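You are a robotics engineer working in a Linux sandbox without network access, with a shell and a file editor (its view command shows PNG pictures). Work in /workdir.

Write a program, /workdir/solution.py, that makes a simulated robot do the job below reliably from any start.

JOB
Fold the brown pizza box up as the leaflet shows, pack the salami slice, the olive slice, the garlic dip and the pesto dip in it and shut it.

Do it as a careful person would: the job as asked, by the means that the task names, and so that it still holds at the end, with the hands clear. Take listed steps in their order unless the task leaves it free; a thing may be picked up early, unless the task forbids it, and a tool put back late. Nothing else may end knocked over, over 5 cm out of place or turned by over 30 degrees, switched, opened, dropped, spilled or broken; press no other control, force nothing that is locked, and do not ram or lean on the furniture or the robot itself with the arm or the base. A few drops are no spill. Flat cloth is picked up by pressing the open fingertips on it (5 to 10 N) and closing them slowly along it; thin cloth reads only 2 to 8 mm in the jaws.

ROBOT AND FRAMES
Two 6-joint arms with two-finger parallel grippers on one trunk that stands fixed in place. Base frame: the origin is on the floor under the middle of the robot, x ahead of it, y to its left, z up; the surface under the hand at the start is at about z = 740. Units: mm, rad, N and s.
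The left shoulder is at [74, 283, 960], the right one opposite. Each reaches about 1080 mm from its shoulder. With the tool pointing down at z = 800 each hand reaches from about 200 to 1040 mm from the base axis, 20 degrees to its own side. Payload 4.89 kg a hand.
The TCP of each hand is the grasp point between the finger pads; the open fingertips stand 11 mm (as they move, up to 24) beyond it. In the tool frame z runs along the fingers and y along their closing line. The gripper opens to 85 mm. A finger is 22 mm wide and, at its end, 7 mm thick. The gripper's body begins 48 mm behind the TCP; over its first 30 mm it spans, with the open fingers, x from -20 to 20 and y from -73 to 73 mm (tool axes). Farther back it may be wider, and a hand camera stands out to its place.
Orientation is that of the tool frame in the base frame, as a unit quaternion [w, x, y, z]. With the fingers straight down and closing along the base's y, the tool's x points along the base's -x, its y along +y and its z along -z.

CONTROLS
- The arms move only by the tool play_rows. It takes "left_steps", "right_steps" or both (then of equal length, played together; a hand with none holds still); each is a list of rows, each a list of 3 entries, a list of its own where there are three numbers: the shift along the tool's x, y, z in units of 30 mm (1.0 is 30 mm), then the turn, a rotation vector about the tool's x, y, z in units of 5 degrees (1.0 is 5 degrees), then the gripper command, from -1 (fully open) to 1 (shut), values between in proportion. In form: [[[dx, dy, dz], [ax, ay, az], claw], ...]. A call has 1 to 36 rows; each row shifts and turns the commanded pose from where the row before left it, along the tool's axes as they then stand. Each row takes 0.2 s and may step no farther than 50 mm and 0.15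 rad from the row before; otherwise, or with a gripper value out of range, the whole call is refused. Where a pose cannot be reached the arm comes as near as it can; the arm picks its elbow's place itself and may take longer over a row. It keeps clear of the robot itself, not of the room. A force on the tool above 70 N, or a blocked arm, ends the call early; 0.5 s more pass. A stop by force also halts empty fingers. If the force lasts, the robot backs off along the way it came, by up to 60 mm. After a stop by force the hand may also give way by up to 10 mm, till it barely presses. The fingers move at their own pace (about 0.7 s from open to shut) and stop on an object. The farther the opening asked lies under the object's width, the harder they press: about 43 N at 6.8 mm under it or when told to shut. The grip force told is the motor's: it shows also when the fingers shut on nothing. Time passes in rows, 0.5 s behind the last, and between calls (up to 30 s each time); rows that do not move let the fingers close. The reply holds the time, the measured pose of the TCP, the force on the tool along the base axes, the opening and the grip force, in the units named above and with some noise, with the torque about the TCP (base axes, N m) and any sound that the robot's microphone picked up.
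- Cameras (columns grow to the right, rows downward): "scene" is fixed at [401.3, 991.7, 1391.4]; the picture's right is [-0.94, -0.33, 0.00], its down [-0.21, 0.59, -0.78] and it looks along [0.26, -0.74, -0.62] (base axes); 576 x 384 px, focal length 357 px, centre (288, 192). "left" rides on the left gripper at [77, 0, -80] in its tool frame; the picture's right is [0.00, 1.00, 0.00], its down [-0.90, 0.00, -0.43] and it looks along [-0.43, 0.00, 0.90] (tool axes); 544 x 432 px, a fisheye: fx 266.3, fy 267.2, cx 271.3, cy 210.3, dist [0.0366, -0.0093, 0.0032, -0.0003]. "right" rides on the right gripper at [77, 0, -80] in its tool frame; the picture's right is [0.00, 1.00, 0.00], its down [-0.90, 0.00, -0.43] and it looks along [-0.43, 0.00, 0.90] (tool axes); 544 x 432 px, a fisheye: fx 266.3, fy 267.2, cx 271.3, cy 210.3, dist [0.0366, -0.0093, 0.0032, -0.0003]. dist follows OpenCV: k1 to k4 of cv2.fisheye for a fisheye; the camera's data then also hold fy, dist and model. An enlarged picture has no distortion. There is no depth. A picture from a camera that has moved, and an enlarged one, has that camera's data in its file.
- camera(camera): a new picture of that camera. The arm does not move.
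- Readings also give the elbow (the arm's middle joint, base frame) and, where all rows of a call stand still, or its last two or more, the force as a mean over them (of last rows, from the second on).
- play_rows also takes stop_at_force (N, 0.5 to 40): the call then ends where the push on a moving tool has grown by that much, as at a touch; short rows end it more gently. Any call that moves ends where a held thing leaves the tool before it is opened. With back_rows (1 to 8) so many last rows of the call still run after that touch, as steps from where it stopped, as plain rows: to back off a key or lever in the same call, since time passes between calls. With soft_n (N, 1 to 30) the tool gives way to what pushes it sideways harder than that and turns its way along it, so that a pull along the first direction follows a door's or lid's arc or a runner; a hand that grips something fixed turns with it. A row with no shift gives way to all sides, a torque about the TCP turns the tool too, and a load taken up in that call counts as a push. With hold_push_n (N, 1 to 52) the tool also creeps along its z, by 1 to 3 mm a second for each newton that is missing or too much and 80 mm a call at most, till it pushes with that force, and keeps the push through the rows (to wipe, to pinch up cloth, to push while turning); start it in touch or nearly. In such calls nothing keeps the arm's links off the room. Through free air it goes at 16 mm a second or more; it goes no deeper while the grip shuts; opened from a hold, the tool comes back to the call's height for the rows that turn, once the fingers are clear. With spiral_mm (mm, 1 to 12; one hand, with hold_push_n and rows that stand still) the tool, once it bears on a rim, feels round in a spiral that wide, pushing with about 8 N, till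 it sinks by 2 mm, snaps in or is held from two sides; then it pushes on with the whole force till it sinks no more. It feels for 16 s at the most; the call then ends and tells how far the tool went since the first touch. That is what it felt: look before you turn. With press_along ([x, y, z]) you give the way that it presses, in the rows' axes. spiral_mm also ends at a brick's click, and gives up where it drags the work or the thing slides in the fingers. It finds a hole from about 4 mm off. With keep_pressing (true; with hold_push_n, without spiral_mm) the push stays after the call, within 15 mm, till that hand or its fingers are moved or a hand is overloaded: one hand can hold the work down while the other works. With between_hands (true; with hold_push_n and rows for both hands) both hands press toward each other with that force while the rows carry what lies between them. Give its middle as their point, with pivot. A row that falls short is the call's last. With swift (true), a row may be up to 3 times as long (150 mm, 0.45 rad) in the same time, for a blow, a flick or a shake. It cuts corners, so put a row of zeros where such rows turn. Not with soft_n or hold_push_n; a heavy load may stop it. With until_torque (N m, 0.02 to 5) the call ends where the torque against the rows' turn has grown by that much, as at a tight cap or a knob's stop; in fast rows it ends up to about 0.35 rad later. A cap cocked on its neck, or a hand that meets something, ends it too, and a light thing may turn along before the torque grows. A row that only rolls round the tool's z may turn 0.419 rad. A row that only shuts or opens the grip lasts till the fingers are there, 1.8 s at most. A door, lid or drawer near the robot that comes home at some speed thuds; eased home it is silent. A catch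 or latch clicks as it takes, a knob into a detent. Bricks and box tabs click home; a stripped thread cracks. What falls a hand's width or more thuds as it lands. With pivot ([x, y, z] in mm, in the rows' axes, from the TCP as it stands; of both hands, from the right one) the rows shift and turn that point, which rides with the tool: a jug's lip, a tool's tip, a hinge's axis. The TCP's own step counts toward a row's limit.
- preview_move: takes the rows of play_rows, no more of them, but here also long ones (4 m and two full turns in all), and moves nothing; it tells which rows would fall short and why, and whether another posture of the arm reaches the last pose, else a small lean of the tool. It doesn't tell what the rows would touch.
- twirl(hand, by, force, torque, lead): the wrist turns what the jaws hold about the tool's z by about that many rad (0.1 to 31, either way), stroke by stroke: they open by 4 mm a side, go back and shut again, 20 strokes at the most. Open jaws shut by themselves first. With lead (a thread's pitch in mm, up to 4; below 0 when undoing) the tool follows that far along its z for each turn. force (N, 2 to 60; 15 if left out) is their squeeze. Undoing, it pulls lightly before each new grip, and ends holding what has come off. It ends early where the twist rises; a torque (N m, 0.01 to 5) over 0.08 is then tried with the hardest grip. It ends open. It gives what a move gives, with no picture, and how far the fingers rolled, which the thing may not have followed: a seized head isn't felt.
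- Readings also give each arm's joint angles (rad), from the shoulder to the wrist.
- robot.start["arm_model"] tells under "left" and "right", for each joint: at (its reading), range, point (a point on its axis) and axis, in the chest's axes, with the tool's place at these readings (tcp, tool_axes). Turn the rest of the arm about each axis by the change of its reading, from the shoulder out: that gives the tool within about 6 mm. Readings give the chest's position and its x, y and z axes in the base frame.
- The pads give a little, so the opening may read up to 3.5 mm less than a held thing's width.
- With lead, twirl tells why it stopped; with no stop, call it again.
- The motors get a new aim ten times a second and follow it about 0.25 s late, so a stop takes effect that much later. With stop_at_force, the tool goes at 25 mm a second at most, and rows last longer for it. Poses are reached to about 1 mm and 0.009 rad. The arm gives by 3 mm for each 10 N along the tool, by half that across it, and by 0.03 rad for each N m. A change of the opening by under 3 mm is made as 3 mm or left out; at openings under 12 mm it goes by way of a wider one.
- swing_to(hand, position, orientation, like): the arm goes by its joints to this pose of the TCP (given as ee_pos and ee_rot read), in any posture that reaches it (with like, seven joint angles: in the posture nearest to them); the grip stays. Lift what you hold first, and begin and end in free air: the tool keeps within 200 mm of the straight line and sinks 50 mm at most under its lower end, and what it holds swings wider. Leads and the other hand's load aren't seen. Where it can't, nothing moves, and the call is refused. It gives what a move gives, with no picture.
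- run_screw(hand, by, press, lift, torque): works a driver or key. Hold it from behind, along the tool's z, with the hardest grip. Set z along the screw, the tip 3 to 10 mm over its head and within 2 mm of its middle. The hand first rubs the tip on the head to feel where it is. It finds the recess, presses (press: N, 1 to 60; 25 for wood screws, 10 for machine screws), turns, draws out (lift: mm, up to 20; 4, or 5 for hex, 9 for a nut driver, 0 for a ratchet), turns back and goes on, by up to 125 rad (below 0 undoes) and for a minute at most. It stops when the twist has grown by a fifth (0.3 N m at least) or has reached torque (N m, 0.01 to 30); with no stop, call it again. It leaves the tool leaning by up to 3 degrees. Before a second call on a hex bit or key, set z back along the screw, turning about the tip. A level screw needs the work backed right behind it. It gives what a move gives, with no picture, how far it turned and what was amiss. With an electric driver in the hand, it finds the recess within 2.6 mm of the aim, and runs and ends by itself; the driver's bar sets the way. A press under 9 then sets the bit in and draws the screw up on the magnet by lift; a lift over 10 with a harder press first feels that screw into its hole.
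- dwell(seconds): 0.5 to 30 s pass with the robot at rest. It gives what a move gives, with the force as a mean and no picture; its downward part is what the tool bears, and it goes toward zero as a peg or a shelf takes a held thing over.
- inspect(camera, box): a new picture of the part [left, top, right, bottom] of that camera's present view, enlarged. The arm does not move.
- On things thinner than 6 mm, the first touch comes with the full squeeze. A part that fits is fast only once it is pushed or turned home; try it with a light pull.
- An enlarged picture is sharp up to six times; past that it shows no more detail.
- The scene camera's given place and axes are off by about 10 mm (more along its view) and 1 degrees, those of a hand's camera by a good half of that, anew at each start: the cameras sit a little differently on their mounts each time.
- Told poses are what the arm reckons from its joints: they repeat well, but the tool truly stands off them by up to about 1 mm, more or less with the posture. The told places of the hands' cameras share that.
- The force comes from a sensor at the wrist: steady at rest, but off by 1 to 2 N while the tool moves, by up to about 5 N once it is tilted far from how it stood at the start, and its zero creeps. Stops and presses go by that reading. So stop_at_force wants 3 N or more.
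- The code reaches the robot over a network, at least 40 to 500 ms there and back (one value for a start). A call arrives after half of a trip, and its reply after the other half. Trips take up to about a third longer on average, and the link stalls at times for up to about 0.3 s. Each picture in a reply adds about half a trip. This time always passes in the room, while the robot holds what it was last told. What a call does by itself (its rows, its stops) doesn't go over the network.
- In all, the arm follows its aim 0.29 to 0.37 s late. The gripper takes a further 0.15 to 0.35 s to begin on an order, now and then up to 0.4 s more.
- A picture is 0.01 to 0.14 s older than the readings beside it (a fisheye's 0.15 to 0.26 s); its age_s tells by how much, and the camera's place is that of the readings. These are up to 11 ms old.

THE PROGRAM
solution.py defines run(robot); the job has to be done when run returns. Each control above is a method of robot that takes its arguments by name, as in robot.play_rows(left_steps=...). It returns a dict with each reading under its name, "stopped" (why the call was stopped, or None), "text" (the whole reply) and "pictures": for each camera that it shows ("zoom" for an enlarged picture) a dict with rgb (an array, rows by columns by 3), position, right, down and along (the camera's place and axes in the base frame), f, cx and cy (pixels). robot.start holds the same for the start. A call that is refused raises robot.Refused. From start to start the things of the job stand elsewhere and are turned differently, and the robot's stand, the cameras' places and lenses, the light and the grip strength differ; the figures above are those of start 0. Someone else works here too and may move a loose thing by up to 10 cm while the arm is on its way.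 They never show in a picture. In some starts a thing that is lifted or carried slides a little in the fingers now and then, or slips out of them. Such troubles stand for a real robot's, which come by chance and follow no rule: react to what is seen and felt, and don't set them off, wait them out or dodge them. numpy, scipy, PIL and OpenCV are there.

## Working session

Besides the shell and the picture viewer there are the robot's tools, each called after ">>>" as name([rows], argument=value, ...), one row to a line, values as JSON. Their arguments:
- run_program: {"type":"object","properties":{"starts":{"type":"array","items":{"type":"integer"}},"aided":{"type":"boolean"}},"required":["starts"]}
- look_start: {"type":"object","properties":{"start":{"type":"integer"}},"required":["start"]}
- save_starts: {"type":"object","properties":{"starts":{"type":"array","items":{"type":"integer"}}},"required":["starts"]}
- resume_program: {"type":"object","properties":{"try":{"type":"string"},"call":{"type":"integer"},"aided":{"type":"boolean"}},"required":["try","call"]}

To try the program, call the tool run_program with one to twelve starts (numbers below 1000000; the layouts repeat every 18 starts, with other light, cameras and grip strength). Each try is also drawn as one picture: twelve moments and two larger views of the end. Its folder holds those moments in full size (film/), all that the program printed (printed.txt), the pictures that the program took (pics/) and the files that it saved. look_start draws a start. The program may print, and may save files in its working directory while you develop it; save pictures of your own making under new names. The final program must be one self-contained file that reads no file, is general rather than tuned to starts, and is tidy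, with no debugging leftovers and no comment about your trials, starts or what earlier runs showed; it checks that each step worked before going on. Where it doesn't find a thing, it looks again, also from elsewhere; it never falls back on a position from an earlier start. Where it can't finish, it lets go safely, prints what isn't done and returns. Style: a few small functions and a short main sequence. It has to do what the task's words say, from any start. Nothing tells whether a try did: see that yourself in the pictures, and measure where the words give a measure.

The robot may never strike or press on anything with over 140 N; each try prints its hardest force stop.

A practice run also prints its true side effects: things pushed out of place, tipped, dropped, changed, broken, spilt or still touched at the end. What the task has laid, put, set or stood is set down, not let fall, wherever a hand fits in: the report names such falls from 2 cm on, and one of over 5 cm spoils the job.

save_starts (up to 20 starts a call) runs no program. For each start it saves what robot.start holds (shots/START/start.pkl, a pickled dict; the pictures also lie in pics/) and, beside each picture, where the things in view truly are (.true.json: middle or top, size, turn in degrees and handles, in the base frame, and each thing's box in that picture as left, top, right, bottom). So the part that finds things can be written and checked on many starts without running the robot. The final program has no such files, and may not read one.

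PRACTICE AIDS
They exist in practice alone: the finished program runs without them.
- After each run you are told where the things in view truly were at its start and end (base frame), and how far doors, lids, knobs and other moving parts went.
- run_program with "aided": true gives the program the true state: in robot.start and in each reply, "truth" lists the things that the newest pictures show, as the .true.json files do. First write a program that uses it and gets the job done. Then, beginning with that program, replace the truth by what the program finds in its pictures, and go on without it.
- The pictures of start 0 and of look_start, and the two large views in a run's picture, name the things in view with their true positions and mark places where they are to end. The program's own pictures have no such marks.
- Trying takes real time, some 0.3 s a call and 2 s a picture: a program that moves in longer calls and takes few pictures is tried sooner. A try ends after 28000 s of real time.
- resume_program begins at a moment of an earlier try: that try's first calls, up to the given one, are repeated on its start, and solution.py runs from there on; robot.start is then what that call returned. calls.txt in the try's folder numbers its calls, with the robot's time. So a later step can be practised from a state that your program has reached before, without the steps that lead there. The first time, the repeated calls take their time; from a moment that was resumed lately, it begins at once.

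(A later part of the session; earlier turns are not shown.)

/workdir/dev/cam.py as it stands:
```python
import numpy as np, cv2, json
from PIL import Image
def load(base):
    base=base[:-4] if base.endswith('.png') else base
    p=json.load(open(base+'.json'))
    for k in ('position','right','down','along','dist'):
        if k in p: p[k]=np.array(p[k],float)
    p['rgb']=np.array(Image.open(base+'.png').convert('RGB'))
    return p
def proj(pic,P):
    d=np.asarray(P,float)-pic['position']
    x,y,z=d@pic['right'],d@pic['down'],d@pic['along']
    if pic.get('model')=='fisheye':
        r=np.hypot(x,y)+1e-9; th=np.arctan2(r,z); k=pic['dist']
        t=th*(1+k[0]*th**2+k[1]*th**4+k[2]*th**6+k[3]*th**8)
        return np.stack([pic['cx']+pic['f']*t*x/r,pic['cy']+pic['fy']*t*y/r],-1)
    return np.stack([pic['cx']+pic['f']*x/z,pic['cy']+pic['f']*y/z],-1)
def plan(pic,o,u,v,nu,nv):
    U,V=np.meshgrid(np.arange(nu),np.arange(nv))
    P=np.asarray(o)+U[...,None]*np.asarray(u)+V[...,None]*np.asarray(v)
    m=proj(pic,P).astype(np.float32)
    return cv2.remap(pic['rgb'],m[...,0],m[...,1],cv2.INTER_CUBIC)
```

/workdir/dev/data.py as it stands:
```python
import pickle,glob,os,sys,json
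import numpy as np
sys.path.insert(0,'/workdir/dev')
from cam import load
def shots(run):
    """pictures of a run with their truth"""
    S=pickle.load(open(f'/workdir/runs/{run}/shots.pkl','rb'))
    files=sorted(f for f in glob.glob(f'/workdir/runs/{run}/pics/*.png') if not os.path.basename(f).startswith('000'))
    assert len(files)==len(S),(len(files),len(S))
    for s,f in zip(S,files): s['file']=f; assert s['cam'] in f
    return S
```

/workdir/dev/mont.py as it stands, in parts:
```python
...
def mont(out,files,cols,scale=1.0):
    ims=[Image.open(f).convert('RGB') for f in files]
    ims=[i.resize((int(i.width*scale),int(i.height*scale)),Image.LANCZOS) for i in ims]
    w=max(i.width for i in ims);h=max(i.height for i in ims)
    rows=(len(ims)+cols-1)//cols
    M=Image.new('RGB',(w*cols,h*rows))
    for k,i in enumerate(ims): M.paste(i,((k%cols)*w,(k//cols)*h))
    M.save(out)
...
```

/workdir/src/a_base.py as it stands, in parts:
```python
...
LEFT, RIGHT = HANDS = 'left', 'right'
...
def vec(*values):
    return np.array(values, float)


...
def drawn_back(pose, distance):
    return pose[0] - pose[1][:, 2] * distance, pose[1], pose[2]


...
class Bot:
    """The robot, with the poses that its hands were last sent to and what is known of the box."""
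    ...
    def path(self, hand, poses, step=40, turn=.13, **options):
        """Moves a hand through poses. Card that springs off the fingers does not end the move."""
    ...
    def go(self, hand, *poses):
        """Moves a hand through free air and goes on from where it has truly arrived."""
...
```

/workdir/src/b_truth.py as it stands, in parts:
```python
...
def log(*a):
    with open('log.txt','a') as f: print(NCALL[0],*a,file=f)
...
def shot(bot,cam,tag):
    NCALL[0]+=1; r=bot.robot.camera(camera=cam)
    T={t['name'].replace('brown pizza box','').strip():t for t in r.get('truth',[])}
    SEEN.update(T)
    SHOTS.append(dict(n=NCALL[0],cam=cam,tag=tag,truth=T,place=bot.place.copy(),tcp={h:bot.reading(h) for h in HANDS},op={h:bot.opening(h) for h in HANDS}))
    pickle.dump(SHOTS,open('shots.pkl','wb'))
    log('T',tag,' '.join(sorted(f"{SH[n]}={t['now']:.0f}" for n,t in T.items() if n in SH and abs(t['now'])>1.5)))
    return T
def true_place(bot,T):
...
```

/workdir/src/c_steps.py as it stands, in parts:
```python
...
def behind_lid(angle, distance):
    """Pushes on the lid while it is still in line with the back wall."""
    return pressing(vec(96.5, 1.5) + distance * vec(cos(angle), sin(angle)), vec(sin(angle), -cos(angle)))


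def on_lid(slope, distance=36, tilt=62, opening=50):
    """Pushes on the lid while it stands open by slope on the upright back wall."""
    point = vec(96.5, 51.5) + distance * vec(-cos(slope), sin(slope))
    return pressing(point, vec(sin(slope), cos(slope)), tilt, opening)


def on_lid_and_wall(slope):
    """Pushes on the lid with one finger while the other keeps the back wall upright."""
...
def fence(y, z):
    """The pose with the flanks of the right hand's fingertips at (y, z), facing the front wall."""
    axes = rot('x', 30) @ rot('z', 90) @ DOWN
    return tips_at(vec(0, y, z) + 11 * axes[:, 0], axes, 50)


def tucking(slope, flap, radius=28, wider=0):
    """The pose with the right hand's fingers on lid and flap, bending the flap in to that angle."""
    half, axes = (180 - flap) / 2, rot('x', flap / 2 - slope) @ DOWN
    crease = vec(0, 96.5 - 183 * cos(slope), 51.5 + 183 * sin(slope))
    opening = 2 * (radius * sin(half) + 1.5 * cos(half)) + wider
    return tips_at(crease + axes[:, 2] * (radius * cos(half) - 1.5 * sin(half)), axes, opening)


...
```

```bash
cd /workdir && for d in runs/048_start*; do echo $d $(grep -h -E "NOTE (pinch|seat|wall|fork|grip|carried)" $d/log.txt | cut -d' ' -f3- | tr '\n' ';'); grep -h -E "T (seated|flap)" $d/log.txt; done; grep -h " food " runs/048_start*/log.txt | grep -v " T " | awk '{print $3}' | tr '\n' ' '
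```

```text
runs/048_start11 pinch 9.2;seat 52.0;wall 9.6;fork 3.0;fork 3.0;fork 3.0;grip 45.9 1.7;carried 45.9 1.7;grip 45.9 1.5;carried 45.9 1.6;grip 43.7 14.4;carried 43.7 14.1;grip 43.3 13.6;carried 43.3 14.4;
107 T seated FW=89 IW=91 LFE=90 LS=89 RFE=90 RS=89 WT=89
172 T flap BW=38 FW=89 IW=92 LBE=87 LFE=90 LS=91 RBE=86 RFE=90 RS=90 WT=87
runs/048_start13 pinch 9.2;seat 52.0;wall 9.6;fork 2.9;fork 2.9;fork 2.9;grip 46.0 2.1;carried 46.0 1.5;grip 46.0 2.2;carried 46.0 0.9;grip 43.6 15.3;carried 43.6 15.8;grip 43.2 12.5;carried 43.2 11.9;
108 T seated FW=89 IW=90 LFE=90 LS=89 RFE=90 RS=89 WT=89
172 T flap BW=38 FW=89 IW=92 LBE=87 LFE=90 LS=91 RBE=86 RFE=90 RS=90 WT=88
runs/048_start16 pinch 9.1;seat 52.5;wall 9.6;fork 2.9;fork 2.9;fork 3.1;grip 46.1 2.1;carried 46.1 1.1;grip 46.3 1.1;carried 46.3 1.3;grip 42.7 9.1;carried 42.7 9.2;grip 43.2 9.6;carried 43.2 9.6;
100 T seated FW=89 IW=91 LFE=90 LS=89 RFE=90 RS=89 WT=89
164 T flap BW=38 FW=89 IW=92 LBE=87 LFE=90 LS=90 RBE=86 RFE=90 RS=90 WT=88
runs/048_start18 pinch 33.9;pinch 34.6;pinch 34.6;pinch 34.6;seat 52.6;wall 11.5;wall 1.9;fork 70.4;fork 2.9;fork 2.9;grip 45.1 2.0;carried 45.1 1.5;grip 46.1 1.6;carried 46.1 2.0;grip 43.5 13.4;carried 43.5 13.7;grip 43.5 14.1;carried 43.5 13.1;
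109 T seated FW=44 IW=36 LFE=87 LS=84 RFE=83 RS=83 WT=56
184 T flap BW=38 FW=14 IW=35 LBE=84 LFE=86 LS=81 RBE=83 RFE=67 RS=79 WT=44
runs/048_start2 pinch 9.2;seat 52.2;wall 9.6;fork 2.8;fork 2.8;fork 3.2;grip 46.0 2.3;carried 46.0 0.9;grip 46.0 2.0;carried 46.0 1.6;grip 43.6 22.2;carried 43.6 22.3;grip 43.6 24.0;carried 43.6 24.2;
101 T seated FW=89 IW=90 LFE=90 LS=89 RFE=90 RS=89 WT=89
165 T flap BW=39 FW=89 IW=92 LBE=86 LFE=90 LS=90 RBE=86 RFE=90 RS=90 WT=88
runs/048_start28 pinch 9.2;seat 51.6;wall 9.7;wall 9.7;fork 2.9;fork 2.9;fork 2.9;grip 46.0 1.2;carried 46.0 1.5;grip 46.0 1.4;carried 45.5 1.5;grip 43.6 15.8;carried 43.6 15.8;grip 43.1 12.5;carried 43.1 12.5;
101 T seated FW=89 IW=90 LFE=90 LS=89 RFE=90 RS=89 WT=89
176 T flap BW=38 FW=89 IW=92 LBE=87 LFE=90 LS=91 RBE=86 RFE=90 RS=90 WT=87
runs/048_start35 pinch 9.2;seat 52.1;wall 9.7;wall 9.7;fork 2.7;fork 2.7;fork 2.7;grip 46.0 1.2;carried 46.0 0.8;grip 46.0 1.7;carried 46.0 1.5;grip 43.7 11.9;carried 43.7 11.5;grip 43.7 11.4;carried 43.7 11.6;
107 T seated FW=89 IW=90 LFE=90 LS=89 RFE=90 RS=89 WT=89
182 T flap BW=38 FW=89 IW=92 LBE=87 LFE=90 LS=91 RBE=86 RFE=90 RS=90 WT=87
runs/048_start4 pinch 9.3;seat 51.8;wall 9.6;fork 2.7;fork 2.7;fork 2.7;grip 45.9 1.4;carried 45.9 1.3;grip 45.9 1.9;carried 45.9 1.1;grip 43.5 10.4;carried 43.5 9.8;grip 43.5 9.7;carried 43.5 10.2;
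100 T seated FW=89 IW=91 LFE=90 LS=89 RFE=90 RS=89 WT=88
164 T flap BW=38 FW=89 IW=92 LBE=86 LFE=90 LS=90 RBE=86 RFE=90 RS=90 WT=87
runs/048_start5 pinch 9.2;seat 51.9;wall 9.7;fork 2.7;fork 2.7;fork 2.7;grip 45.9 1.7;carried 45.6 1.8;grip 45.9 1.4;carried 45.9 1.0;grip 43.2 13.0;carried 43.2 12.9;grip 42.9 11.0;carried 42.9 10.4;
101 T seated FW=89 IW=91 LFE=90 LS=89 RFE=90 RS=89 WT=89
165 T flap BW=35 FW=89 IW=92 LBE=87 LFE=90 LS=91 RBE=86 RFE=90 RS=90 WT=87
runs/048_start6
runs/048_start7 pinch 12.4;pinch 9.2;seat 52.0;wall 9.6;fork 2.8;fork 2.8;fork 3.2;grip 46.8 1.3;carried 46.4 1.1;grip 46.4 1.3;carried 46.4 2.1;grip 43.2 7.8;carried 43.2 7.7;grip 43.6 8.1;carried 43.6 7.5;
104 T seated FW=89 IW=90 LFE=90 LS=89 RFE=90 RS=89 WT=89
168 T flap BW=38 FW=89 IW=92 LBE=86 LFE=90 LS=90 RBE=85 RFE=90 RS=89 WT=88
runs/048_start9 pinch 9.1;seat 52.2;wall 9.6;fork 2.9;fork 2.9;fork 2.9;grip 46.0 1.6;carried 46.0 1.7;grip 46.0 1.1;carried 46.0 1.6;grip 43.2 8.5;carried 43.2 8.3;grip 42.9 8.4;carried 42.9 8.6;
109 T seated FW=89 IW=90 LFE=90 LS=89 RFE=90 RS=89 WT=89
173 T flap BW=38 FW=89 IW=91 LBE=86 LFE=90 LS=90 RBE=86 RFE=90 RS=90 WT=88
salami olive garlic pesto salami olive garlic pesto salami olive garlic pesto salami olive garlic pesto salami olive garlic pesto salami olive garlic pesto salami olive garlic pesto salami olive garlic pesto salami olive garlic pesto salami olive garlic pesto salami olive garlic garlic pesto 
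```

```bash
cd /workdir && python3 - <<'E'
import sys; sys.path.insert(0,'/workdir/dev')
from data import *; from mont import mont
S=shots('048_start4'); print([(s['n'],s['tag']) for s in S][-4:]); print(S[-2]['place'],S[-1]['place'])
print({k:(v['centre'],v.get('yaw'),v.get('now')) for k,v in S[-2]['truth'].items() if 'dip' not in k and 'slice' not in k})
import glob
F=sorted(glob.glob('/workdir/runs/048_start4/film/*')); print(F)
mont('/workdir/dev/m.png',[S[-2]['file'],S[-1]['file']]+F[-4:],3,1.0)
E
```

```text
[(235, 'watch'), (241, 'packed'), (246, 'full'), (265, 'shut')]
[660.54316815 159.19175542  16.50860048] [661.39306525 154.64170448  17.        ]Traceback (most recent call last):
  File "<stdin>", line 4, in <module>
KeyError: 'centre'
```

View /workdir/dev/m.png

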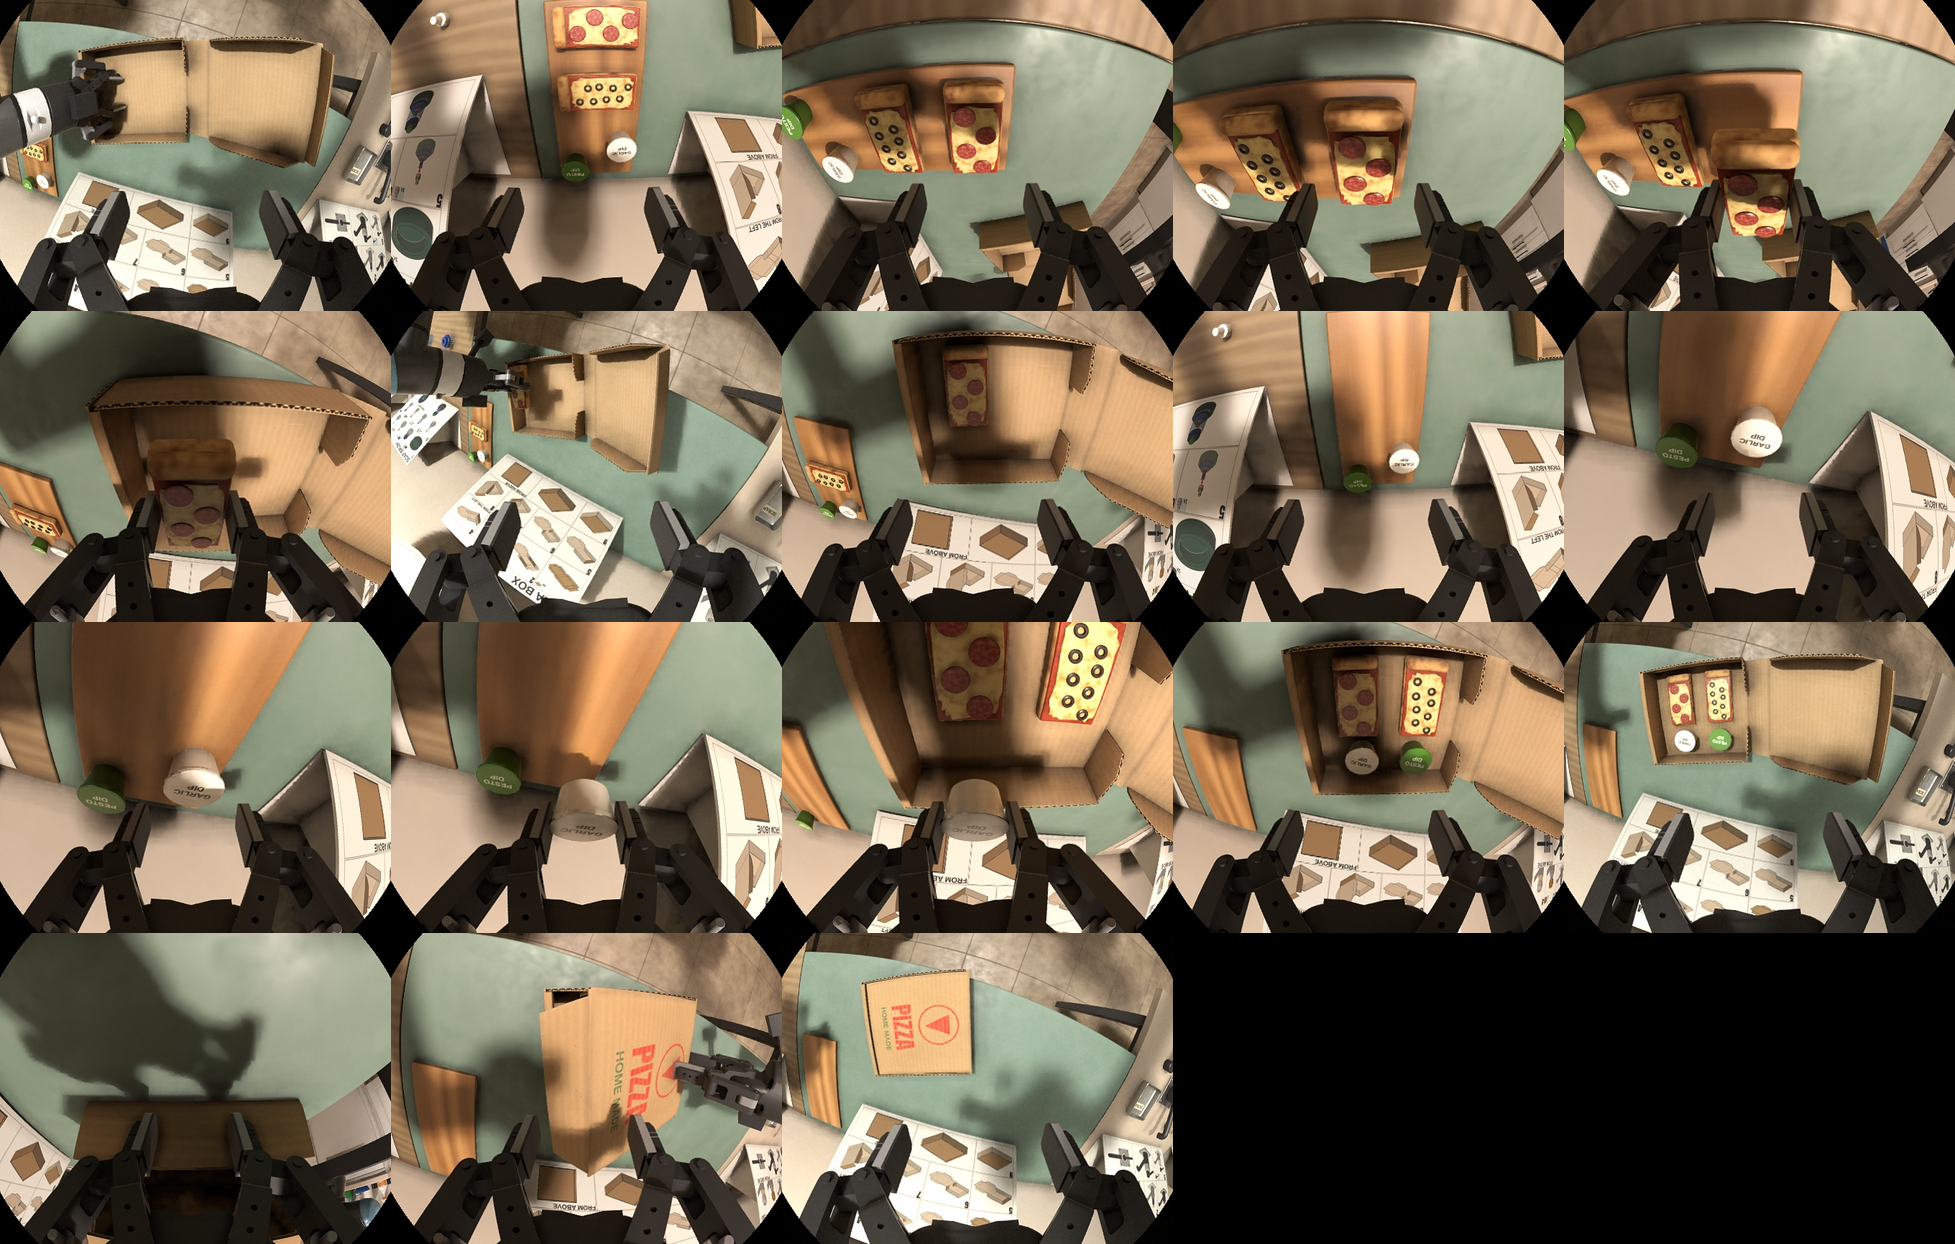

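```bash
cd /workdir && python3 - <<'E'
import sys; sys.path.insert(0,'/workdir/dev')
from data import *; from mont import mont
S=shots('048_start4')
for s in S:
    if s['tag'] in('flap','full','watch','packed'):
        print(s['n'],s['tag'],{k:(v.get('centre'),v.get('pivot'),v.get('yaw')) for k,v in s['truth'].items() if k in ('','front wall','left side','right side','back wall')})
import glob
F=sorted(glob.glob('/workdir/runs/048_start4/film/*')); print(F)
mont('/workdir/dev/m.png',[S[-2]['file'],S[-1]['file']]+F[-4:],3,1.0)
E
```

```text
164 flap {'': ([661.0, 159.0, 741.0], None, 17.0), 'front wall': ([688.0, 66.0, 767.0], [688.0, 66.0, 741.0], None), 'left side': ([573.0, 133.0, 767.0], [573.0, 133.0, 741.0], None), 'right side': ([749.0, 185.0, 767.0], [748.0, 185.0, 741.0], None), 'back wall': ([628.0, 271.0, 757.0], [633.0, 252.0, 741.0], None)}
184 watch {'': ([661.0, 159.0, 741.0], None, 17.0), 'left side': ([573.0, 133.0, 767.0], [573.0, 133.0, 741.0], None), 'front wall': ([688.0, 66.0, 767.0], [688.0, 66.0, 742.0], None), 'right side': ([748.0, 185.0, 767.0], [748.0, 185.0, 741.0], None), 'back wall': ([628.0, 271.0, 757.0], [633.0, 252.0, 741.0], None)}
190 packed {'': ([661.0, 155.0, 741.0], None, 17.0), 'left side': ([574.0, 128.0, 767.0], [574.0, 128.0, 741.0], None), 'front wall': ([690.0, 62.0, 767.0], [690.0, 62.0, 741.0], None), 'right side': ([749.0, 182.0, 767.0], [749.0, 182.0, 741.0], None), 'back wall': ([627.0, 266.0, 757.0], [633.0, 247.0, 741.0], None)}
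201 watch {'': ([661.0, 155.0, 741.0], None, 17.0), 'left side': ([574.0, 128.0, 767.0], [574.0, 128.0, 741.0], None), 'back wall': ([627.0, 266.0, 757.0], [633.0, 247.0, 741.0], None), 'right side': ([749.0, 182.0, 767.0], [749.0, 182.0, 741.0], None), 'front wall': ([690.0, 62.0, 767.0], [690.0, 62.0, 741.0], None)}
207 packed {'': ([661.0, 155.0, 741.0], None, 17.0), 'left side': ([574.0, 128.0, 767.0], [574.0, 128.0, 741.0], None), 'back wall': ([627.0, 266.0, 757.0], [633.0, 247.0, 741.0], None), 'right side': ([749.0, 182.0, 767.0], [749.0, 182.0, 741.0], None)}
218 watch {'': ([661.0, 155.0, 741.0], None, 17.0), 'right side': ([749.0, 182.0, 767.0], [749.0, 182.0, 741.0], None), 'front wall': ([690.0, 62.0, 767.0], [690.0, 62.0, 741.0], None), 'left side': ([574.0, 128.0, 767.0], [574.0, 128.0, 741.0], None), 'back wall': ([627.0, 266.0, 757.0], [633.0, 247.0, 741.0], None)}
224 packed {'': ([661.0, 155.0, 741.0], None, 17.0), 'right side': ([749.0, 182.0, 767.0], [749.0, 182.0, 741.0], None), 'front wall': ([690.0, 62.0, 767.0], [690.0, 62.0, 741.0], None), 'left side': ([574.0, 128.0, 767.0], [574.0, 128.0, 741.0], None), 'back wall': ([627.0, 266.0, 757.0], [633.0, 247.0, 741.0], None)}
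235 watch {'': ([661.0, 155.0, 741.0], None, 17.0), 'right side': ([749.0, 182.0, 767.0], [749.0, 182.0, 741.0], None), 'back wall': ([627.0, 266.0, 757.0], [633.0, 247.0, 741.0], None), 'front wall': ([690.0, 62.0, 767.0], [690.0, 62.0, 741.0], None), 'left side': ([574.0, 128.0, 767.0], [574.0, 128.0, 741.0], None)}
241 packed {'': ([661.0, 155.0, 741.0], None, 17.0), 'right side': ([749.0, 182.0, 767.0], [749.0, 182.0, 741.0], None), 'back wall': ([627.0, 266.0, 757.0], [633.0, 247.0, 741.0], None)}
246 full {'': ([661.0, 155.0, 741.0], None, 17.0), 'front wall': ([690.0, 62.0, 767.0], [690.0, 62.0, 741.0], None)}
['/workdir/runs/048_start4/film/00_0s.png', '/workdir/runs/048_start4/film/01_26s.png', '/workdir/runs/048_start4/film/02_55s.png', '/workdir/runs/048_start4/film/03_85s.png', '/workdir/runs/048_start4/film/04_115s.png', '/workdir/runs/048_start4/film/05_159s.png', '/workdir/runs/048_start4/film/06_226s.png', '/workdir/runs/048_start4/film/07_288s.png', '/workdir/runs/048_start4/film/08_368s.png', '/workdir/runs/048_start4/film/09_474s.png', '/workdir/runs/048_start4/film/10_588s.png', '/workdir/runs/048_start4/film/11_707s.png']
```

View /workdir/dev/m.png

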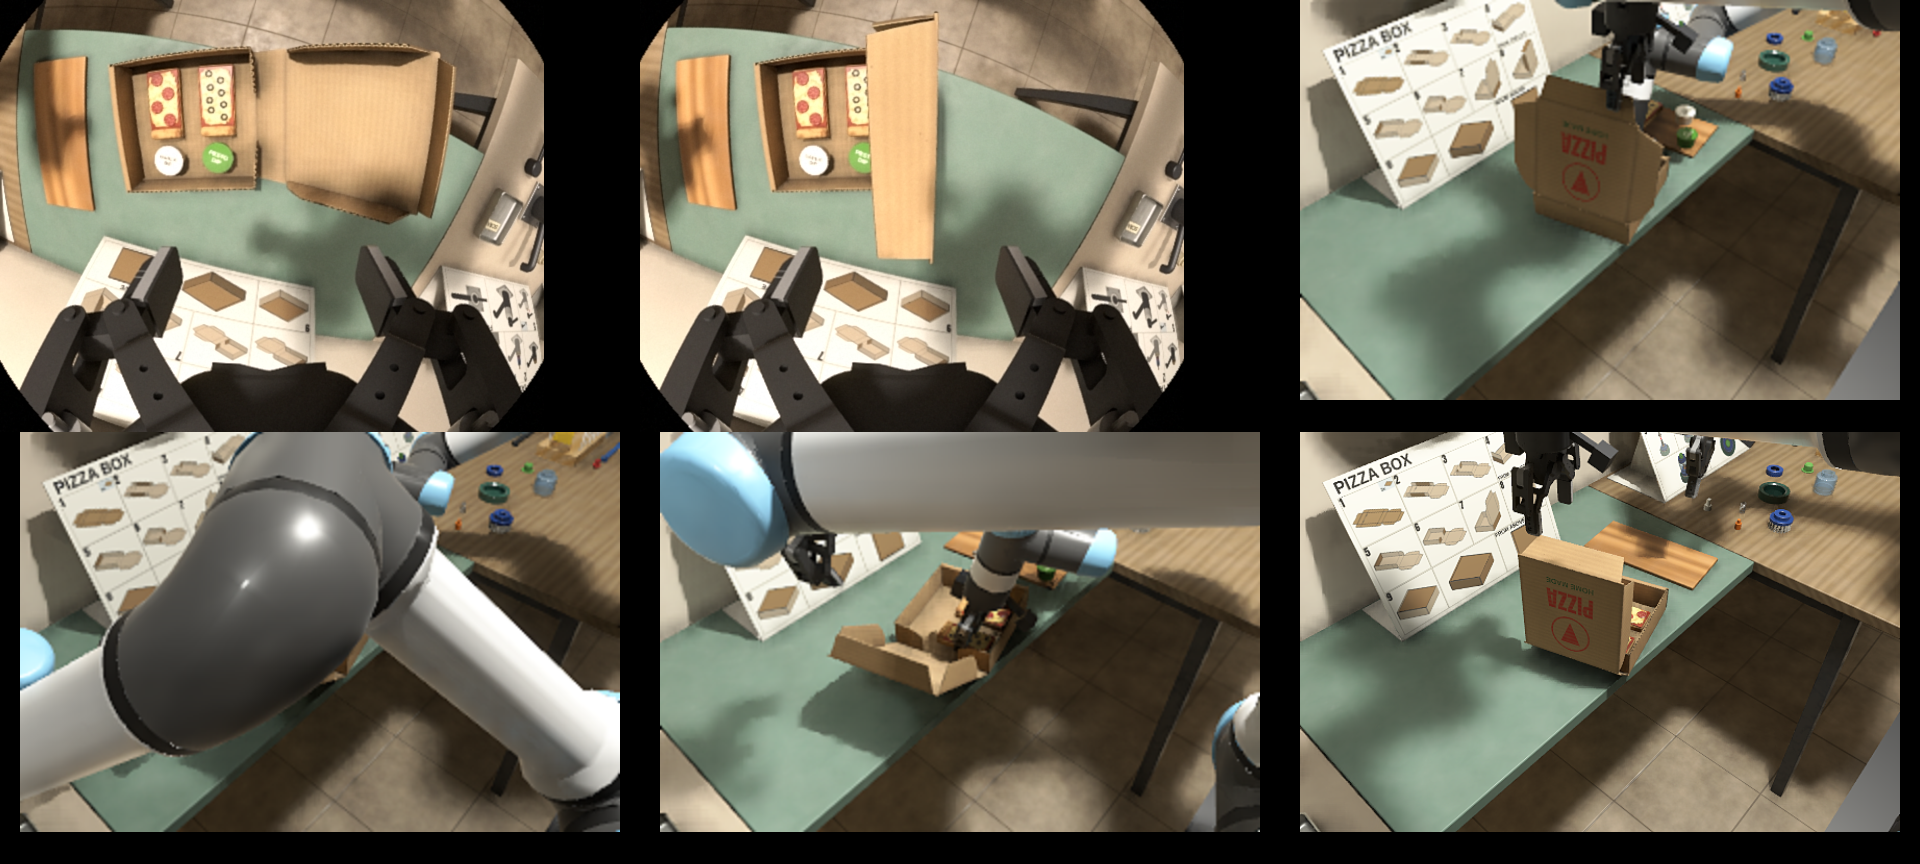

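```bash
cd /workdir && cat > src/exp.py <<'E'

def both(bot,tag):
    for c in ('scene',LEFT,RIGHT): T=shot(bot,c,tag)
def run(robot):
    bot=Bot(robot); true_place(bot,shot(bot,LEFT,''))
    bot.go(RIGHT, fence(-125, 120), fence(-110, 30))
    bot.path(RIGHT, [fence(-94, 30)], step=4)
    start = behind_lid(26, 215)
    bot.go(LEFT, (vec(0, 400, 300), *start[1:]), drawn_back(start, 60))
    bot.path(LEFT, [behind_lid(a, np.interp(a, [50, 88], [215, 88])) for a in np.arange(26, 89, 3.1)]
             + [on_lid(slope) for slope in range(88, 47, -4)])
    both(bot,'48')
    bot.path(LEFT, [on_lid_and_wall(slope) for slope in range(45, 23, -3)])
    both(bot,'24')
    bot.path(RIGHT, [fence(-150, 110), drawn_back(tucking(24, 65, wider=14), 55)])
    both(bot,'24b'); log(SEEN['']['centre'],SEEN['']['yaw'])
    bot.path(RIGHT, [drawn_back(tucking(24, 65, wider=14), 10), tucking(22, 65)], step=6)
    both(bot,'22')
E
cat src/a_base.py src/b_truth.py src/c_steps.py src/exp.py > solution.py
```

```text
(no output)
```

>>> resume_program(try="048_start4", call=246, aided=true)

```text
start 4: the program ran to its end; ended at 678 s after 20 calls; force stops 0; side effects: pizza box lid is still touched; pizza box flap is still touched; picture: runs/049_start4/film.png
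truly, at the start (base frame, mm): brown pizza box middle [730.0, 234.0, 741.0], turned -3.0 degrees; salami slice middle [834.0, -69.0, 760.0], turned 98.0 degrees; brown pizza box inside top [730.0, 236.0, 743.0], turned -3.0 degrees; olive slice middle [753.0, -81.0, 760.0], turned 98.0 degrees; garlic dip middle [676.0, -128.0, 763.0], turned 98.0 degrees; pesto dip middle [627.0, -64.0, 763.0], turned 98.0 degrees; soap valve middle [648.0, -305.0, 752.0], turned -90.0 degrees; bristle head middle [578.0, -375.0, 759.0], turned -90.0 degrees; pump spring middle [678.0, -375.0, 753.0], turned -90.0 degrees; pump piston middle [748.0, -330.0, 754.0], turned -90.0 degrees; brown pizza box left side middle [614.0, 240.0, 741.0], turned to 0.0 degrees (shut 90.0, open 0.0); brown pizza box left back ear middle [620.0, 361.0, 741.0], turned to 0.0 degrees (shut 90.0, open 0.0); brush stand middle [658.0, -490.0, 751.0], turned -90.0 degrees; brown pizza box back wall middle [737.0, 356.0, 741.0], turned to -0.0 degrees (shut 90.0, open 0.0); serving board middle [736.0, -84.0, 745.0], turned 98.0 degrees; brown pizza box left front ear middle [608.0, 118.0, 741.0], turned to -0.0 degrees (shut 90.0, open 0.0)
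truly, at the end (base frame, mm): brown pizza box middle [663.0, 150.0, 741.0], turned 17.0 degrees; brown pizza box lid flap middle [688.0, 69.0, 847.0], turned to 72.1 degrees (shut 90.0, open 0.0); brown pizza box back wall middle [635.0, 243.0, 767.0], turned to 89.6 degrees (shut 90.0, open 0.0); brown pizza box left back ear middle [575.0, 221.0, 766.0], turned to 89.6 degrees (shut 90.0, open 0.0); brown pizza box wall top middle [690.0, 61.0, 792.0], turned to 87.1 degrees (shut 90.0, open 0.0); brown pizza box lid middle [659.0, 162.0, 827.0], turned to 67.4 degrees (shut 90.0, open 0.0); brown pizza box inner wall middle [689.0, 64.0, 767.0], turned to 92.0 degrees (shut 90.0, open 0.0); brown pizza box front wall middle [691.0, 58.0, 767.0], turned to 89.4 degrees (shut 90.0, open 0.0); brown pizza box left lid wing middle [580.0, 127.0, 810.0], turned to 93.4 degrees (shut 90.0, open 0.0); brown pizza box left side middle [576.0, 124.0, 767.0], turned to 90.2 degrees (shut 90.0, open 0.0); serving board middle [736.0, -84.0, 745.0], turned 98.0 degrees; leaflet middle [975.0, 227.0, 885.0], turned -89.0 degrees; soap valve middle [648.0, -305.0, 752.0], turned -90.0 degrees
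truly, parts that move: brown pizza box left side turns from 90 (shut) to 0 (open) degrees: 0 at the start, 0 to 139.3 on the way, 90.2 at the end; brown pizza box left back ear turns from 90 (shut) to 0 (open) degrees: 0 at the start, -9.9 to 144.5 on the way, 89.6 at the end; brown pizza box back wall turns from 90 (shut) to 0 (open) degrees: -0 at the start, -0.1 to 90.5 on the way, 89.6 at the end; brown pizza box left front ear turns from 90 (shut) to 0 (open) degrees: -0 at the start, -9.9 to 142.4 on the way, 89.6 at the end; brown pizza box right back ear turns from 90 (shut) to 0 (open) degrees: 0 at the start, -6 to 143.2 on the way, 90 at the end; brown pizza box lid turns from 90 (shut) to 0 (open) degrees: 0 at the start, -0.5 to 67.4 on the way, 67.4 at the end; brown pizza box right side turns from 90 (shut) to 0 (open) degrees: 0 at the start, 0 to 137.5 on the way, 89.6 at the end; brown pizza box inner wall turns from 90 (shut) to 0 (open) degrees: 0 at the start, 0 to 108.7 on the way, 92 at the end
```

```bash
cd /workdir && cut -c1-200 runs/049_start4/log.txt; python3 - <<'E'
import sys; sys.path.insert(0,'/workdir/dev')
from data import *; from mont import mont
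S=shots('049_start4')
mont('/workdir/dev/m.png',[s['file'] for s in S[4:]],3,1.0)
E
```

```text
1 T  FL=66 FW=89 IW=92 LFE=90 LW=93 RFE=90 RW=90 WT=87
1    at (661.4 154.6 17.0)
2 run r (-0.5 -130.4 42.7) d (-0.5 -0.3 -0.1) F (0.4 0.5 1.0) op 50.7 | (0.6 -0.4 -0.3) 
3 run r (0.9 -114.6 43.0) d (0.9 -0.5 0.2) F (0.7 -0.6 0.7) op 50.7 | (0.6 -0.4 -0.7) 
4 run l (-1.1 378.8 99.9) d (-1.1 -0.8 1.4) F (-0.2 -0.1 0.4) op 50.1 | (0.8 0.6 0.1) 
5 run l (-0.0 105.9 67.9) d (-0.0 2.0 0.8) F (0.4 5.3 3.6) op 50.7 | (0.4 -2.8 0.4) 
6 T 48 BW=90 FW=90 IW=92 LBE=90 LFE=90 LID=39 LW=93 RBE=90 RFE=90 WT=87
7 T 48 BW=90 FW=90 IW=92 LBE=90 LFE=90 LID=39 LW=93 RBE=90 RFE=90 WT=87
8 T 48 BW=90 FL=66 FW=90 LBE=90 LID=39 LS=90 LW=93 RBE=90 RW=90 WT=87
9 run l (0.1 87.6 67.1) d (0.1 0.8 0.0) F (-0.3 2.7 2.0) op 64.5 | (0.4 -2.8 0.9) 
10 T 24 BW=90 FL=66 FW=90 LBE=90 LID=64 LS=90 LW=93 RBE=90 RW=90 WT=87
11 T 24 BW=90 FL=66 FW=90 LBE=90 LID=64 LS=90 LW=93 RBE=90 RW=90 WT=87
12 T 24 BW=90 FL=66 FW=90 LBE=90 LID=64 LS=90 LW=93 RBE=90 RW=90 WT=87
13 run r (-0.3 -79.9 184.0) d (-0.3 -0.4 -0.8) F (0.5 -0.5 -0.4) op 62.7 | (0.1 -0.2 1.9) 
14 T 24b BW=90 FL=66 FW=89 LBE=90 LID=62 LS=90 LW=93 RBE=90 RW=90 WT=87
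15 T 24b BW=90 FL=66 FW=89 LBE=90 LID=62 LS=90 LW=93 RBE=90 RW=90 WT=87
16 T 24b BW=90 FL=66 FW=89 IW=92 LBE=90 LID=62 LS=90 LW=93 WT=87
16 [663.0, 150.0, 741.0] 17.0
17 run r (0.5 -74.4 127.5) d (0.5 0.1 -0.0) F (0.3 -0.7 1.1) op 48.9 | (0.2 0.0 0.2) 
18 T 22 BW=90 FL=72 FW=89 IW=92 LBE=90 LID=67 LS=90 LW=93 WT=87
19 T 22 BW=90 FL=72 FW=89 IW=92 LBE=90 LID=67 LS=90 LW=93 WT=87
20 T 22 BW=90 FL=72 FW=89 IW=92 LBE=90 LID=67 LS=90 LW=93 WT=87Traceback (most recent call last):
  File "<stdin>", line 3, in <module>
  File "/workdir/dev/data.py", line 9, in shots
    assert len(files)==len(S),(len(files),len(S))
           ^^^^^^^^^^^^^^^^^^
AssertionError: (14, 13)
```

View /workdir/dev/m.png

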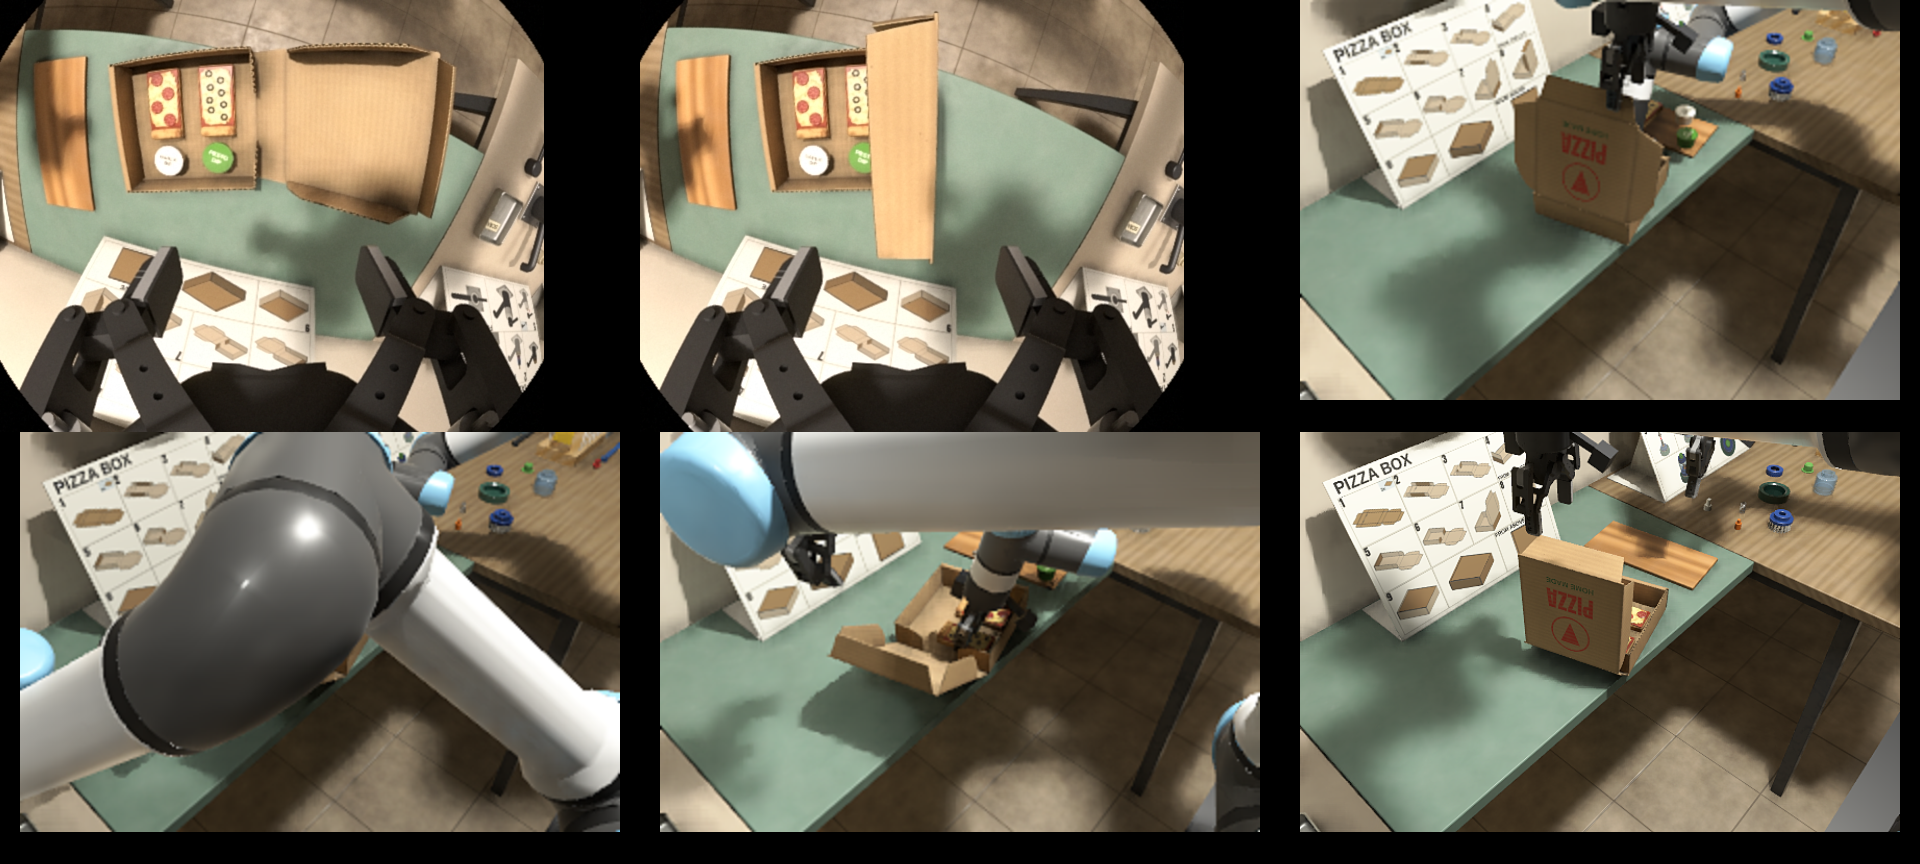

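```bash
cd /workdir && sed -i 's/    assert len(files)==len(S),(len(files),len(S))/    files=files[-len(S):]/' dev/data.py && cat > src/exp.py <<'E'

def both(bot,tag):
    for c in ('scene',LEFT,RIGHT): T=shot(bot,c,tag)
def run(robot):
    bot=Bot(robot); both(bot,'')
E
cat src/a_base.py src/b_truth.py src/c_steps.py src/exp.py > solution.py; grep -h crease_wall_top runs/04[358]_start*/log.txt | awk 'NR%4==3' | cut -c1-130;  grep -h crease_wall_top runs/04[358]_start*/log.txt | awk 'NR%4==0' | cut -c1-130
```

```text
83 crease_wall_top r (0.2 -91.0 58.4) d (0.2 -1.0 0.4) F (-0.5 -4.2 0.4) op 85.2 | (-3.4 0.3 43.9) 
83 crease_wall_top r (0.6 -93.7 61.5) d (0.6 -3.7 3.5) F (-0.6 -7.7 6.5) op 85.5 | (-5.4 0.0 44.1) 
83 crease_wall_top r (0.8 -93.3 62.6) d (0.8 -3.3 4.6) F (-0.1 -9.2 8.3) op 85.8 | (-3.3 1.0 44.6) 
76 crease_wall_top r (0.3 -93.8 61.8) d (0.3 -3.8 3.8) F (-1.3 -9.3 7.9) op 85.5 | (-3.2 1.3 42.7) 
83 crease_wall_top r (0.4 -92.0 58.5) d (0.4 -1.9 0.5) F (0.3 -5.0 1.3) op 85.2 | (-4.2 -1.2 43.2) 
90 crease_wall_top r (0.3 -92.2 57.8) d (0.3 -2.2 -0.2) F (1.5 -4.1 0.4) op 85.2 | (-4.3 -1.0 43.6) 
83 crease_wall_top r (1.1 -93.6 61.2) d (1.1 -3.5 3.2) F (1.0 -9.3 7.4) op 85.8 | (-5.0 -2.8 44.5) 
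90 crease_wall_top r (0.4 -92.3 58.7) d (0.4 -2.3 0.7) F (1.5 -3.7 0.5) op 85.2 | (-5.8 0.1 43.0) 
92 crease_wall_top r (1.1 -93.2 61.3) d (1.1 -3.2 3.3) F (-1.8 -8.5 7.0) op 85.5 | (-3.6 -0.9 43.6) 
92 crease_wall_top r (0.1 -91.8 58.1) d (0.1 -1.8 0.1) F (1.2 -3.8 -0.1) op 85.2 | (-4.6 -1.0 44.5) 
85 crease_wall_top r (0.4 -93.2 61.8) d (0.4 -3.2 3.8) F (-1.7 -9.3 7.9) op 85.7 | (-3.1 -0.3 43.4) 
85 crease_wall_top r (0.6 -93.3 61.7) d (0.6 -3.2 3.7) F (-1.0 -10.5 8.0) op 85.8 | (-2.8 -0.2 42.7) 
85 crease_wall_top r (0.3 -94.6 61.0) d (0.3 -4.6 3.0) F (0.6 -8.5 7.0) op 85.6 | (-2.4 0.8 44.0) 
85 crease_wall_top r (0.2 -91.7 57.9) d (0.2 -1.6 -0.1) F (0.1 -3.3 1.5) op 85.1 | (-3.9 1.2 43.3) 
92 crease_wall_top r (0.9 -91.3 60.1) d (0.9 -1.3 2.1) F (-0.2 -6.6 5.5) op 85.7 | (-3.9 0.4 43.6) 
85 crease_wall_top r (0.5 -93.8 61.5) d (0.5 -3.7 3.5) F (0.6 -7.8 6.8) op 85.5 | (-3.3 0.3 43.3) 
85 crease_wall_top r (0.7 -91.2 58.9) d (0.7 -1.2 0.9) F (-0.3 -4.7 0.5) op 85.3 | (-3.4 0.5 44.1) 
85 crease_wall_top r (0.5 -91.5 58.7) d (0.5 -1.4 0.7) F (2.2 -3.5 0.9) op 85.2 | (-3.1 -1.6 43.4) 
92 crease_wall_top r (0.5 -93.3 62.0) d (0.5 -3.3 4.0) F (-1.1 -8.0 6.2) op 85.5 | (-3.4 2.4 43.4) 
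84 crease_wall_top r (0.2 -104.8 16.5) d (0.2 -4.0 4.4) F (-1.8 -14.1 11.0) op 85.5 | (-2.9 1.3 43.1) 
84 crease_wall_top r (1.0 -105.2 16.3) d (1.0 -4.4 3.9) F (-0.3 -9.2 8.2) op 85.5 | (-5.6 -0.5 44.1) 
84 crease_wall_top r (0.4 -105.7 15.8) d (0.4 -4.9 3.0) F (-1.0 -12.4 6.5) op 85.8 | (-3.4 0.9 44.7) 
77 crease_wall_top r (0.6 -105.9 15.2) d (0.6 -5.0 2.7) F (-1.4 -13.8 8.0) op 85.5 | (-4.0 2.1 42.8) 
84 crease_wall_top r (0.6 -105.5 15.8) d (0.6 -4.6 3.3) F (-2.0 -11.1 8.1) op 85.5 | (-4.1 -0.2 42.8) 
91 crease_wall_top r (0.5 -105.6 15.3) d (0.5 -4.8 2.8) F (-2.5 -12.2 6.9) op 85.6 | (-4.4 0.1 42.9) 
84 crease_wall_top r (1.1 -105.2 15.4) d (1.1 -4.3 2.5) F (-1.4 -12.0 7.7) op 85.8 | (-5.5 -0.6 44.1) 
91 crease_wall_top r (0.3 -105.5 15.7) d (0.3 -4.6 2.8) F (-0.7 -11.8 6.4) op 85.7 | (-5.0 0.7 43.1) 
93 crease_wall_top r (1.1 -105.6 15.1) d (1.1 -4.8 2.8) F (-1.8 -10.6 6.9) op 85.5 | (-4.1 -0.2 43.4) 
93 crease_wall_top r (-0.0 -105.3 14.9) d (-0.0 -4.4 2.2) F (-1.8 -10.8 7.3) op 85.5 | (-4.1 -0.1 44.3) 
86 crease_wall_top r (1.2 -105.6 15.8) d (1.2 -4.7 2.9) F (-0.6 -12.6 6.2) op 85.7 | (-3.4 -0.3 43.6) 
86 crease_wall_top r (0.9 -105.4 20.6) d (0.9 -4.5 7.9) F (-0.8 -16.1 16.4) op 85.8 | (-3.7 0.7 44.6) 
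86 crease_wall_top r (0.4 -105.9 15.3) d (0.4 -5.1 2.8) F (-1.8 -9.7 6.3) op 85.6 | (-2.9 1.8 44.5) 
86 crease_wall_top r (0.8 -105.5 14.1) d (0.8 -4.6 1.8) F (-1.4 -12.5 7.9) op 85.6 | (-3.5 2.0 43.7) 
93 crease_wall_top r (1.2 -105.1 14.9) d (1.2 -4.3 2.3) F (-0.7 -14.5 6.3) op 85.7 | (-4.2 1.2 43.7) 
86 crease_wall_top r (1.3 -105.4 16.1) d (1.3 -4.6 3.6) F (-1.9 -11.9 8.7) op 85.5 | (-2.8 0.8 43.2) 
86 crease_wall_top r (0.7 -105.4 14.7) d (0.7 -4.5 2.5) F (-1.6 -9.7 6.6) op 85.6 | (-3.4 1.7 43.5) 
86 crease_wall_top r (0.5 -105.3 14.7) d (0.5 -4.4 2.6) F (-1.9 -12.5 6.0) op 85.6 | (-2.9 -0.3 43.0) 
93 crease_wall_top r (0.6 -106.1 16.0) d (0.6 -5.2 3.5) F (-0.1 -10.6 6.8) op 85.5 | (-3.9 3.0 43.5) 
```

>>> resume_program(try="048_start18", call=85, aided=true)

```text
start 18: the program ran to its end; ended at 226 s after 3 calls; force stops 0; side effects: pizza box is still touched; pizza box inner is still touched; picture: runs/050_start18/film.png
truly, at the start (base frame, mm): brown pizza box middle [662.0, 275.0, 741.0], turned 18.0 degrees; salami slice middle [921.0, -108.0, 760.0], turned 73.0 degrees; brown pizza box inside top [662.0, 276.0, 743.0], turned 18.0 degrees; olive slice middle [843.0, -83.0, 760.0], turned 73.0 degrees; garlic dip middle [753.0, -92.0, 763.0], turned 73.0 degrees; pesto dip middle [736.0, -13.0, 763.0], turned 73.0 degrees; pump piston middle [698.0, -280.0, 754.0], turned -90.0 degrees; pump spring middle [628.0, -325.0, 753.0], turned -90.0 degrees; soap valve middle [598.0, -255.0, 752.0], turned -90.0 degrees; leaflet middle [887.0, -440.0, 873.0], turned -90.0 degrees; bristle head middle [528.0, -325.0, 759.0], turned -90.0 degrees; brown pizza box left back ear middle [515.0, 355.0, 741.0], turned to 0.0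 degrees (shut 90.0, open 0.0); brush stand middle [608.0, -440.0, 751.0], turned -90.0 degrees; brown pizza box left side middle [551.0, 239.0, 741.0], turned to 0.0 degrees (shut 90.0, open 0.0); brown pizza box back wall middle [625.0, 391.0, 741.0], turned to -0.0 degrees (shut 90.0, open 0.0); serving board middle [825.0, -78.0, 745.0], turned 73.0 degrees
truly, at the end (base frame, mm): brown pizza box middle [612.0, 264.0, 741.0], turned 1.0 degrees; salami slice middle [921.0, -108.0, 760.0], turned 73.0 degrees; brown pizza box inside top [612.0, 266.0, 743.0], turned 1.0 degrees; olive slice middle [843.0, -83.0, 760.0], turned 73.0 degrees; garlic dip middle [753.0, -92.0, 763.0], turned 73.0 degrees; pesto dip middle [736.0, -13.0, 763.0], turned 73.0 degrees; brown pizza box inner wall middle [614.0, 129.0, 809.0], turned to 8.1 degrees (shut 90.0, open 0.0); brown pizza box wall top middle [614.0, 132.0, 781.0], turned to 30.6 degrees (shut 90.0, open 0.0); brown pizza box front wall middle [613.0, 150.0, 760.0], turned to 45.8 degrees (shut 90.0, open 0.0); brown pizza box back wall middle [610.0, 386.0, 742.0], turned to 0.4 degrees (shut 90.0, open 0.0); brown pizza box left front ear middle [548.0, 169.0, 770.0], turned to 87.4 degrees (shut 90.0, open 0.0); brown pizza box right front ear middle [681.0, 168.0, 771.0], turned to 82.7 degrees (shut 90.0, open 0.0); brown pizza box left side middle [517.0, 263.0, 766.0], turned to 83.5 degrees (shut 90.0, open 0.0); brown pizza box left back ear middle [516.0, 384.0, 766.0], turned to -0.4 degrees (shut 90.0, open 0.0); brown pizza box right side middle [708.0, 266.0, 766.0], turned to 79.6 degrees (shut 90.0, open 0.0); brown pizza box right back ear middle [706.0, 387.0, 766.0], turned to -0.4 degrees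 (shut 90.0, open 0.0)
truly, parts that move: brown pizza box left back ear turns from 90 (shut) to 0 (open) degrees: 0 at the start, -11.3 to 0 on the way, -0.4 at the end; brown pizza box left side turns from 90 (shut) to 0 (open) degrees: 0 at the start, 0 to 140 on the way, 83.5 at the end; brown pizza box back wall turns from 90 (shut) to 0 (open) degrees: -0 at the start, -0 to 0.4 on the way, 0.4 at the end; brown pizza box right back ear turns from 90 (shut) to 0 (open) degrees: 0 at the start, -9.7 to 0.1 on the way, -0.4 at the end; brown pizza box lid turns from 90 (shut) to 0 (open) degrees: 0 at the start, -0.4 to 0 on the way, -0.4 at the end; brown pizza box left front ear turns from 90 (shut) to 0 (open) degrees: -0 at the start, -11.4 to 146.8 on the way, 87.4 at the end; brown pizza box right side turns from 90 (shut) to 0 (open) degrees: 0 at the start, 0 to 139.3 on the way, 79.6 at the end; brown pizza box left lid wing turns from 90 (shut) to 0 (open) degrees: 0 at the start, 0 to 0.2 on the way, 0.2 at the end
```

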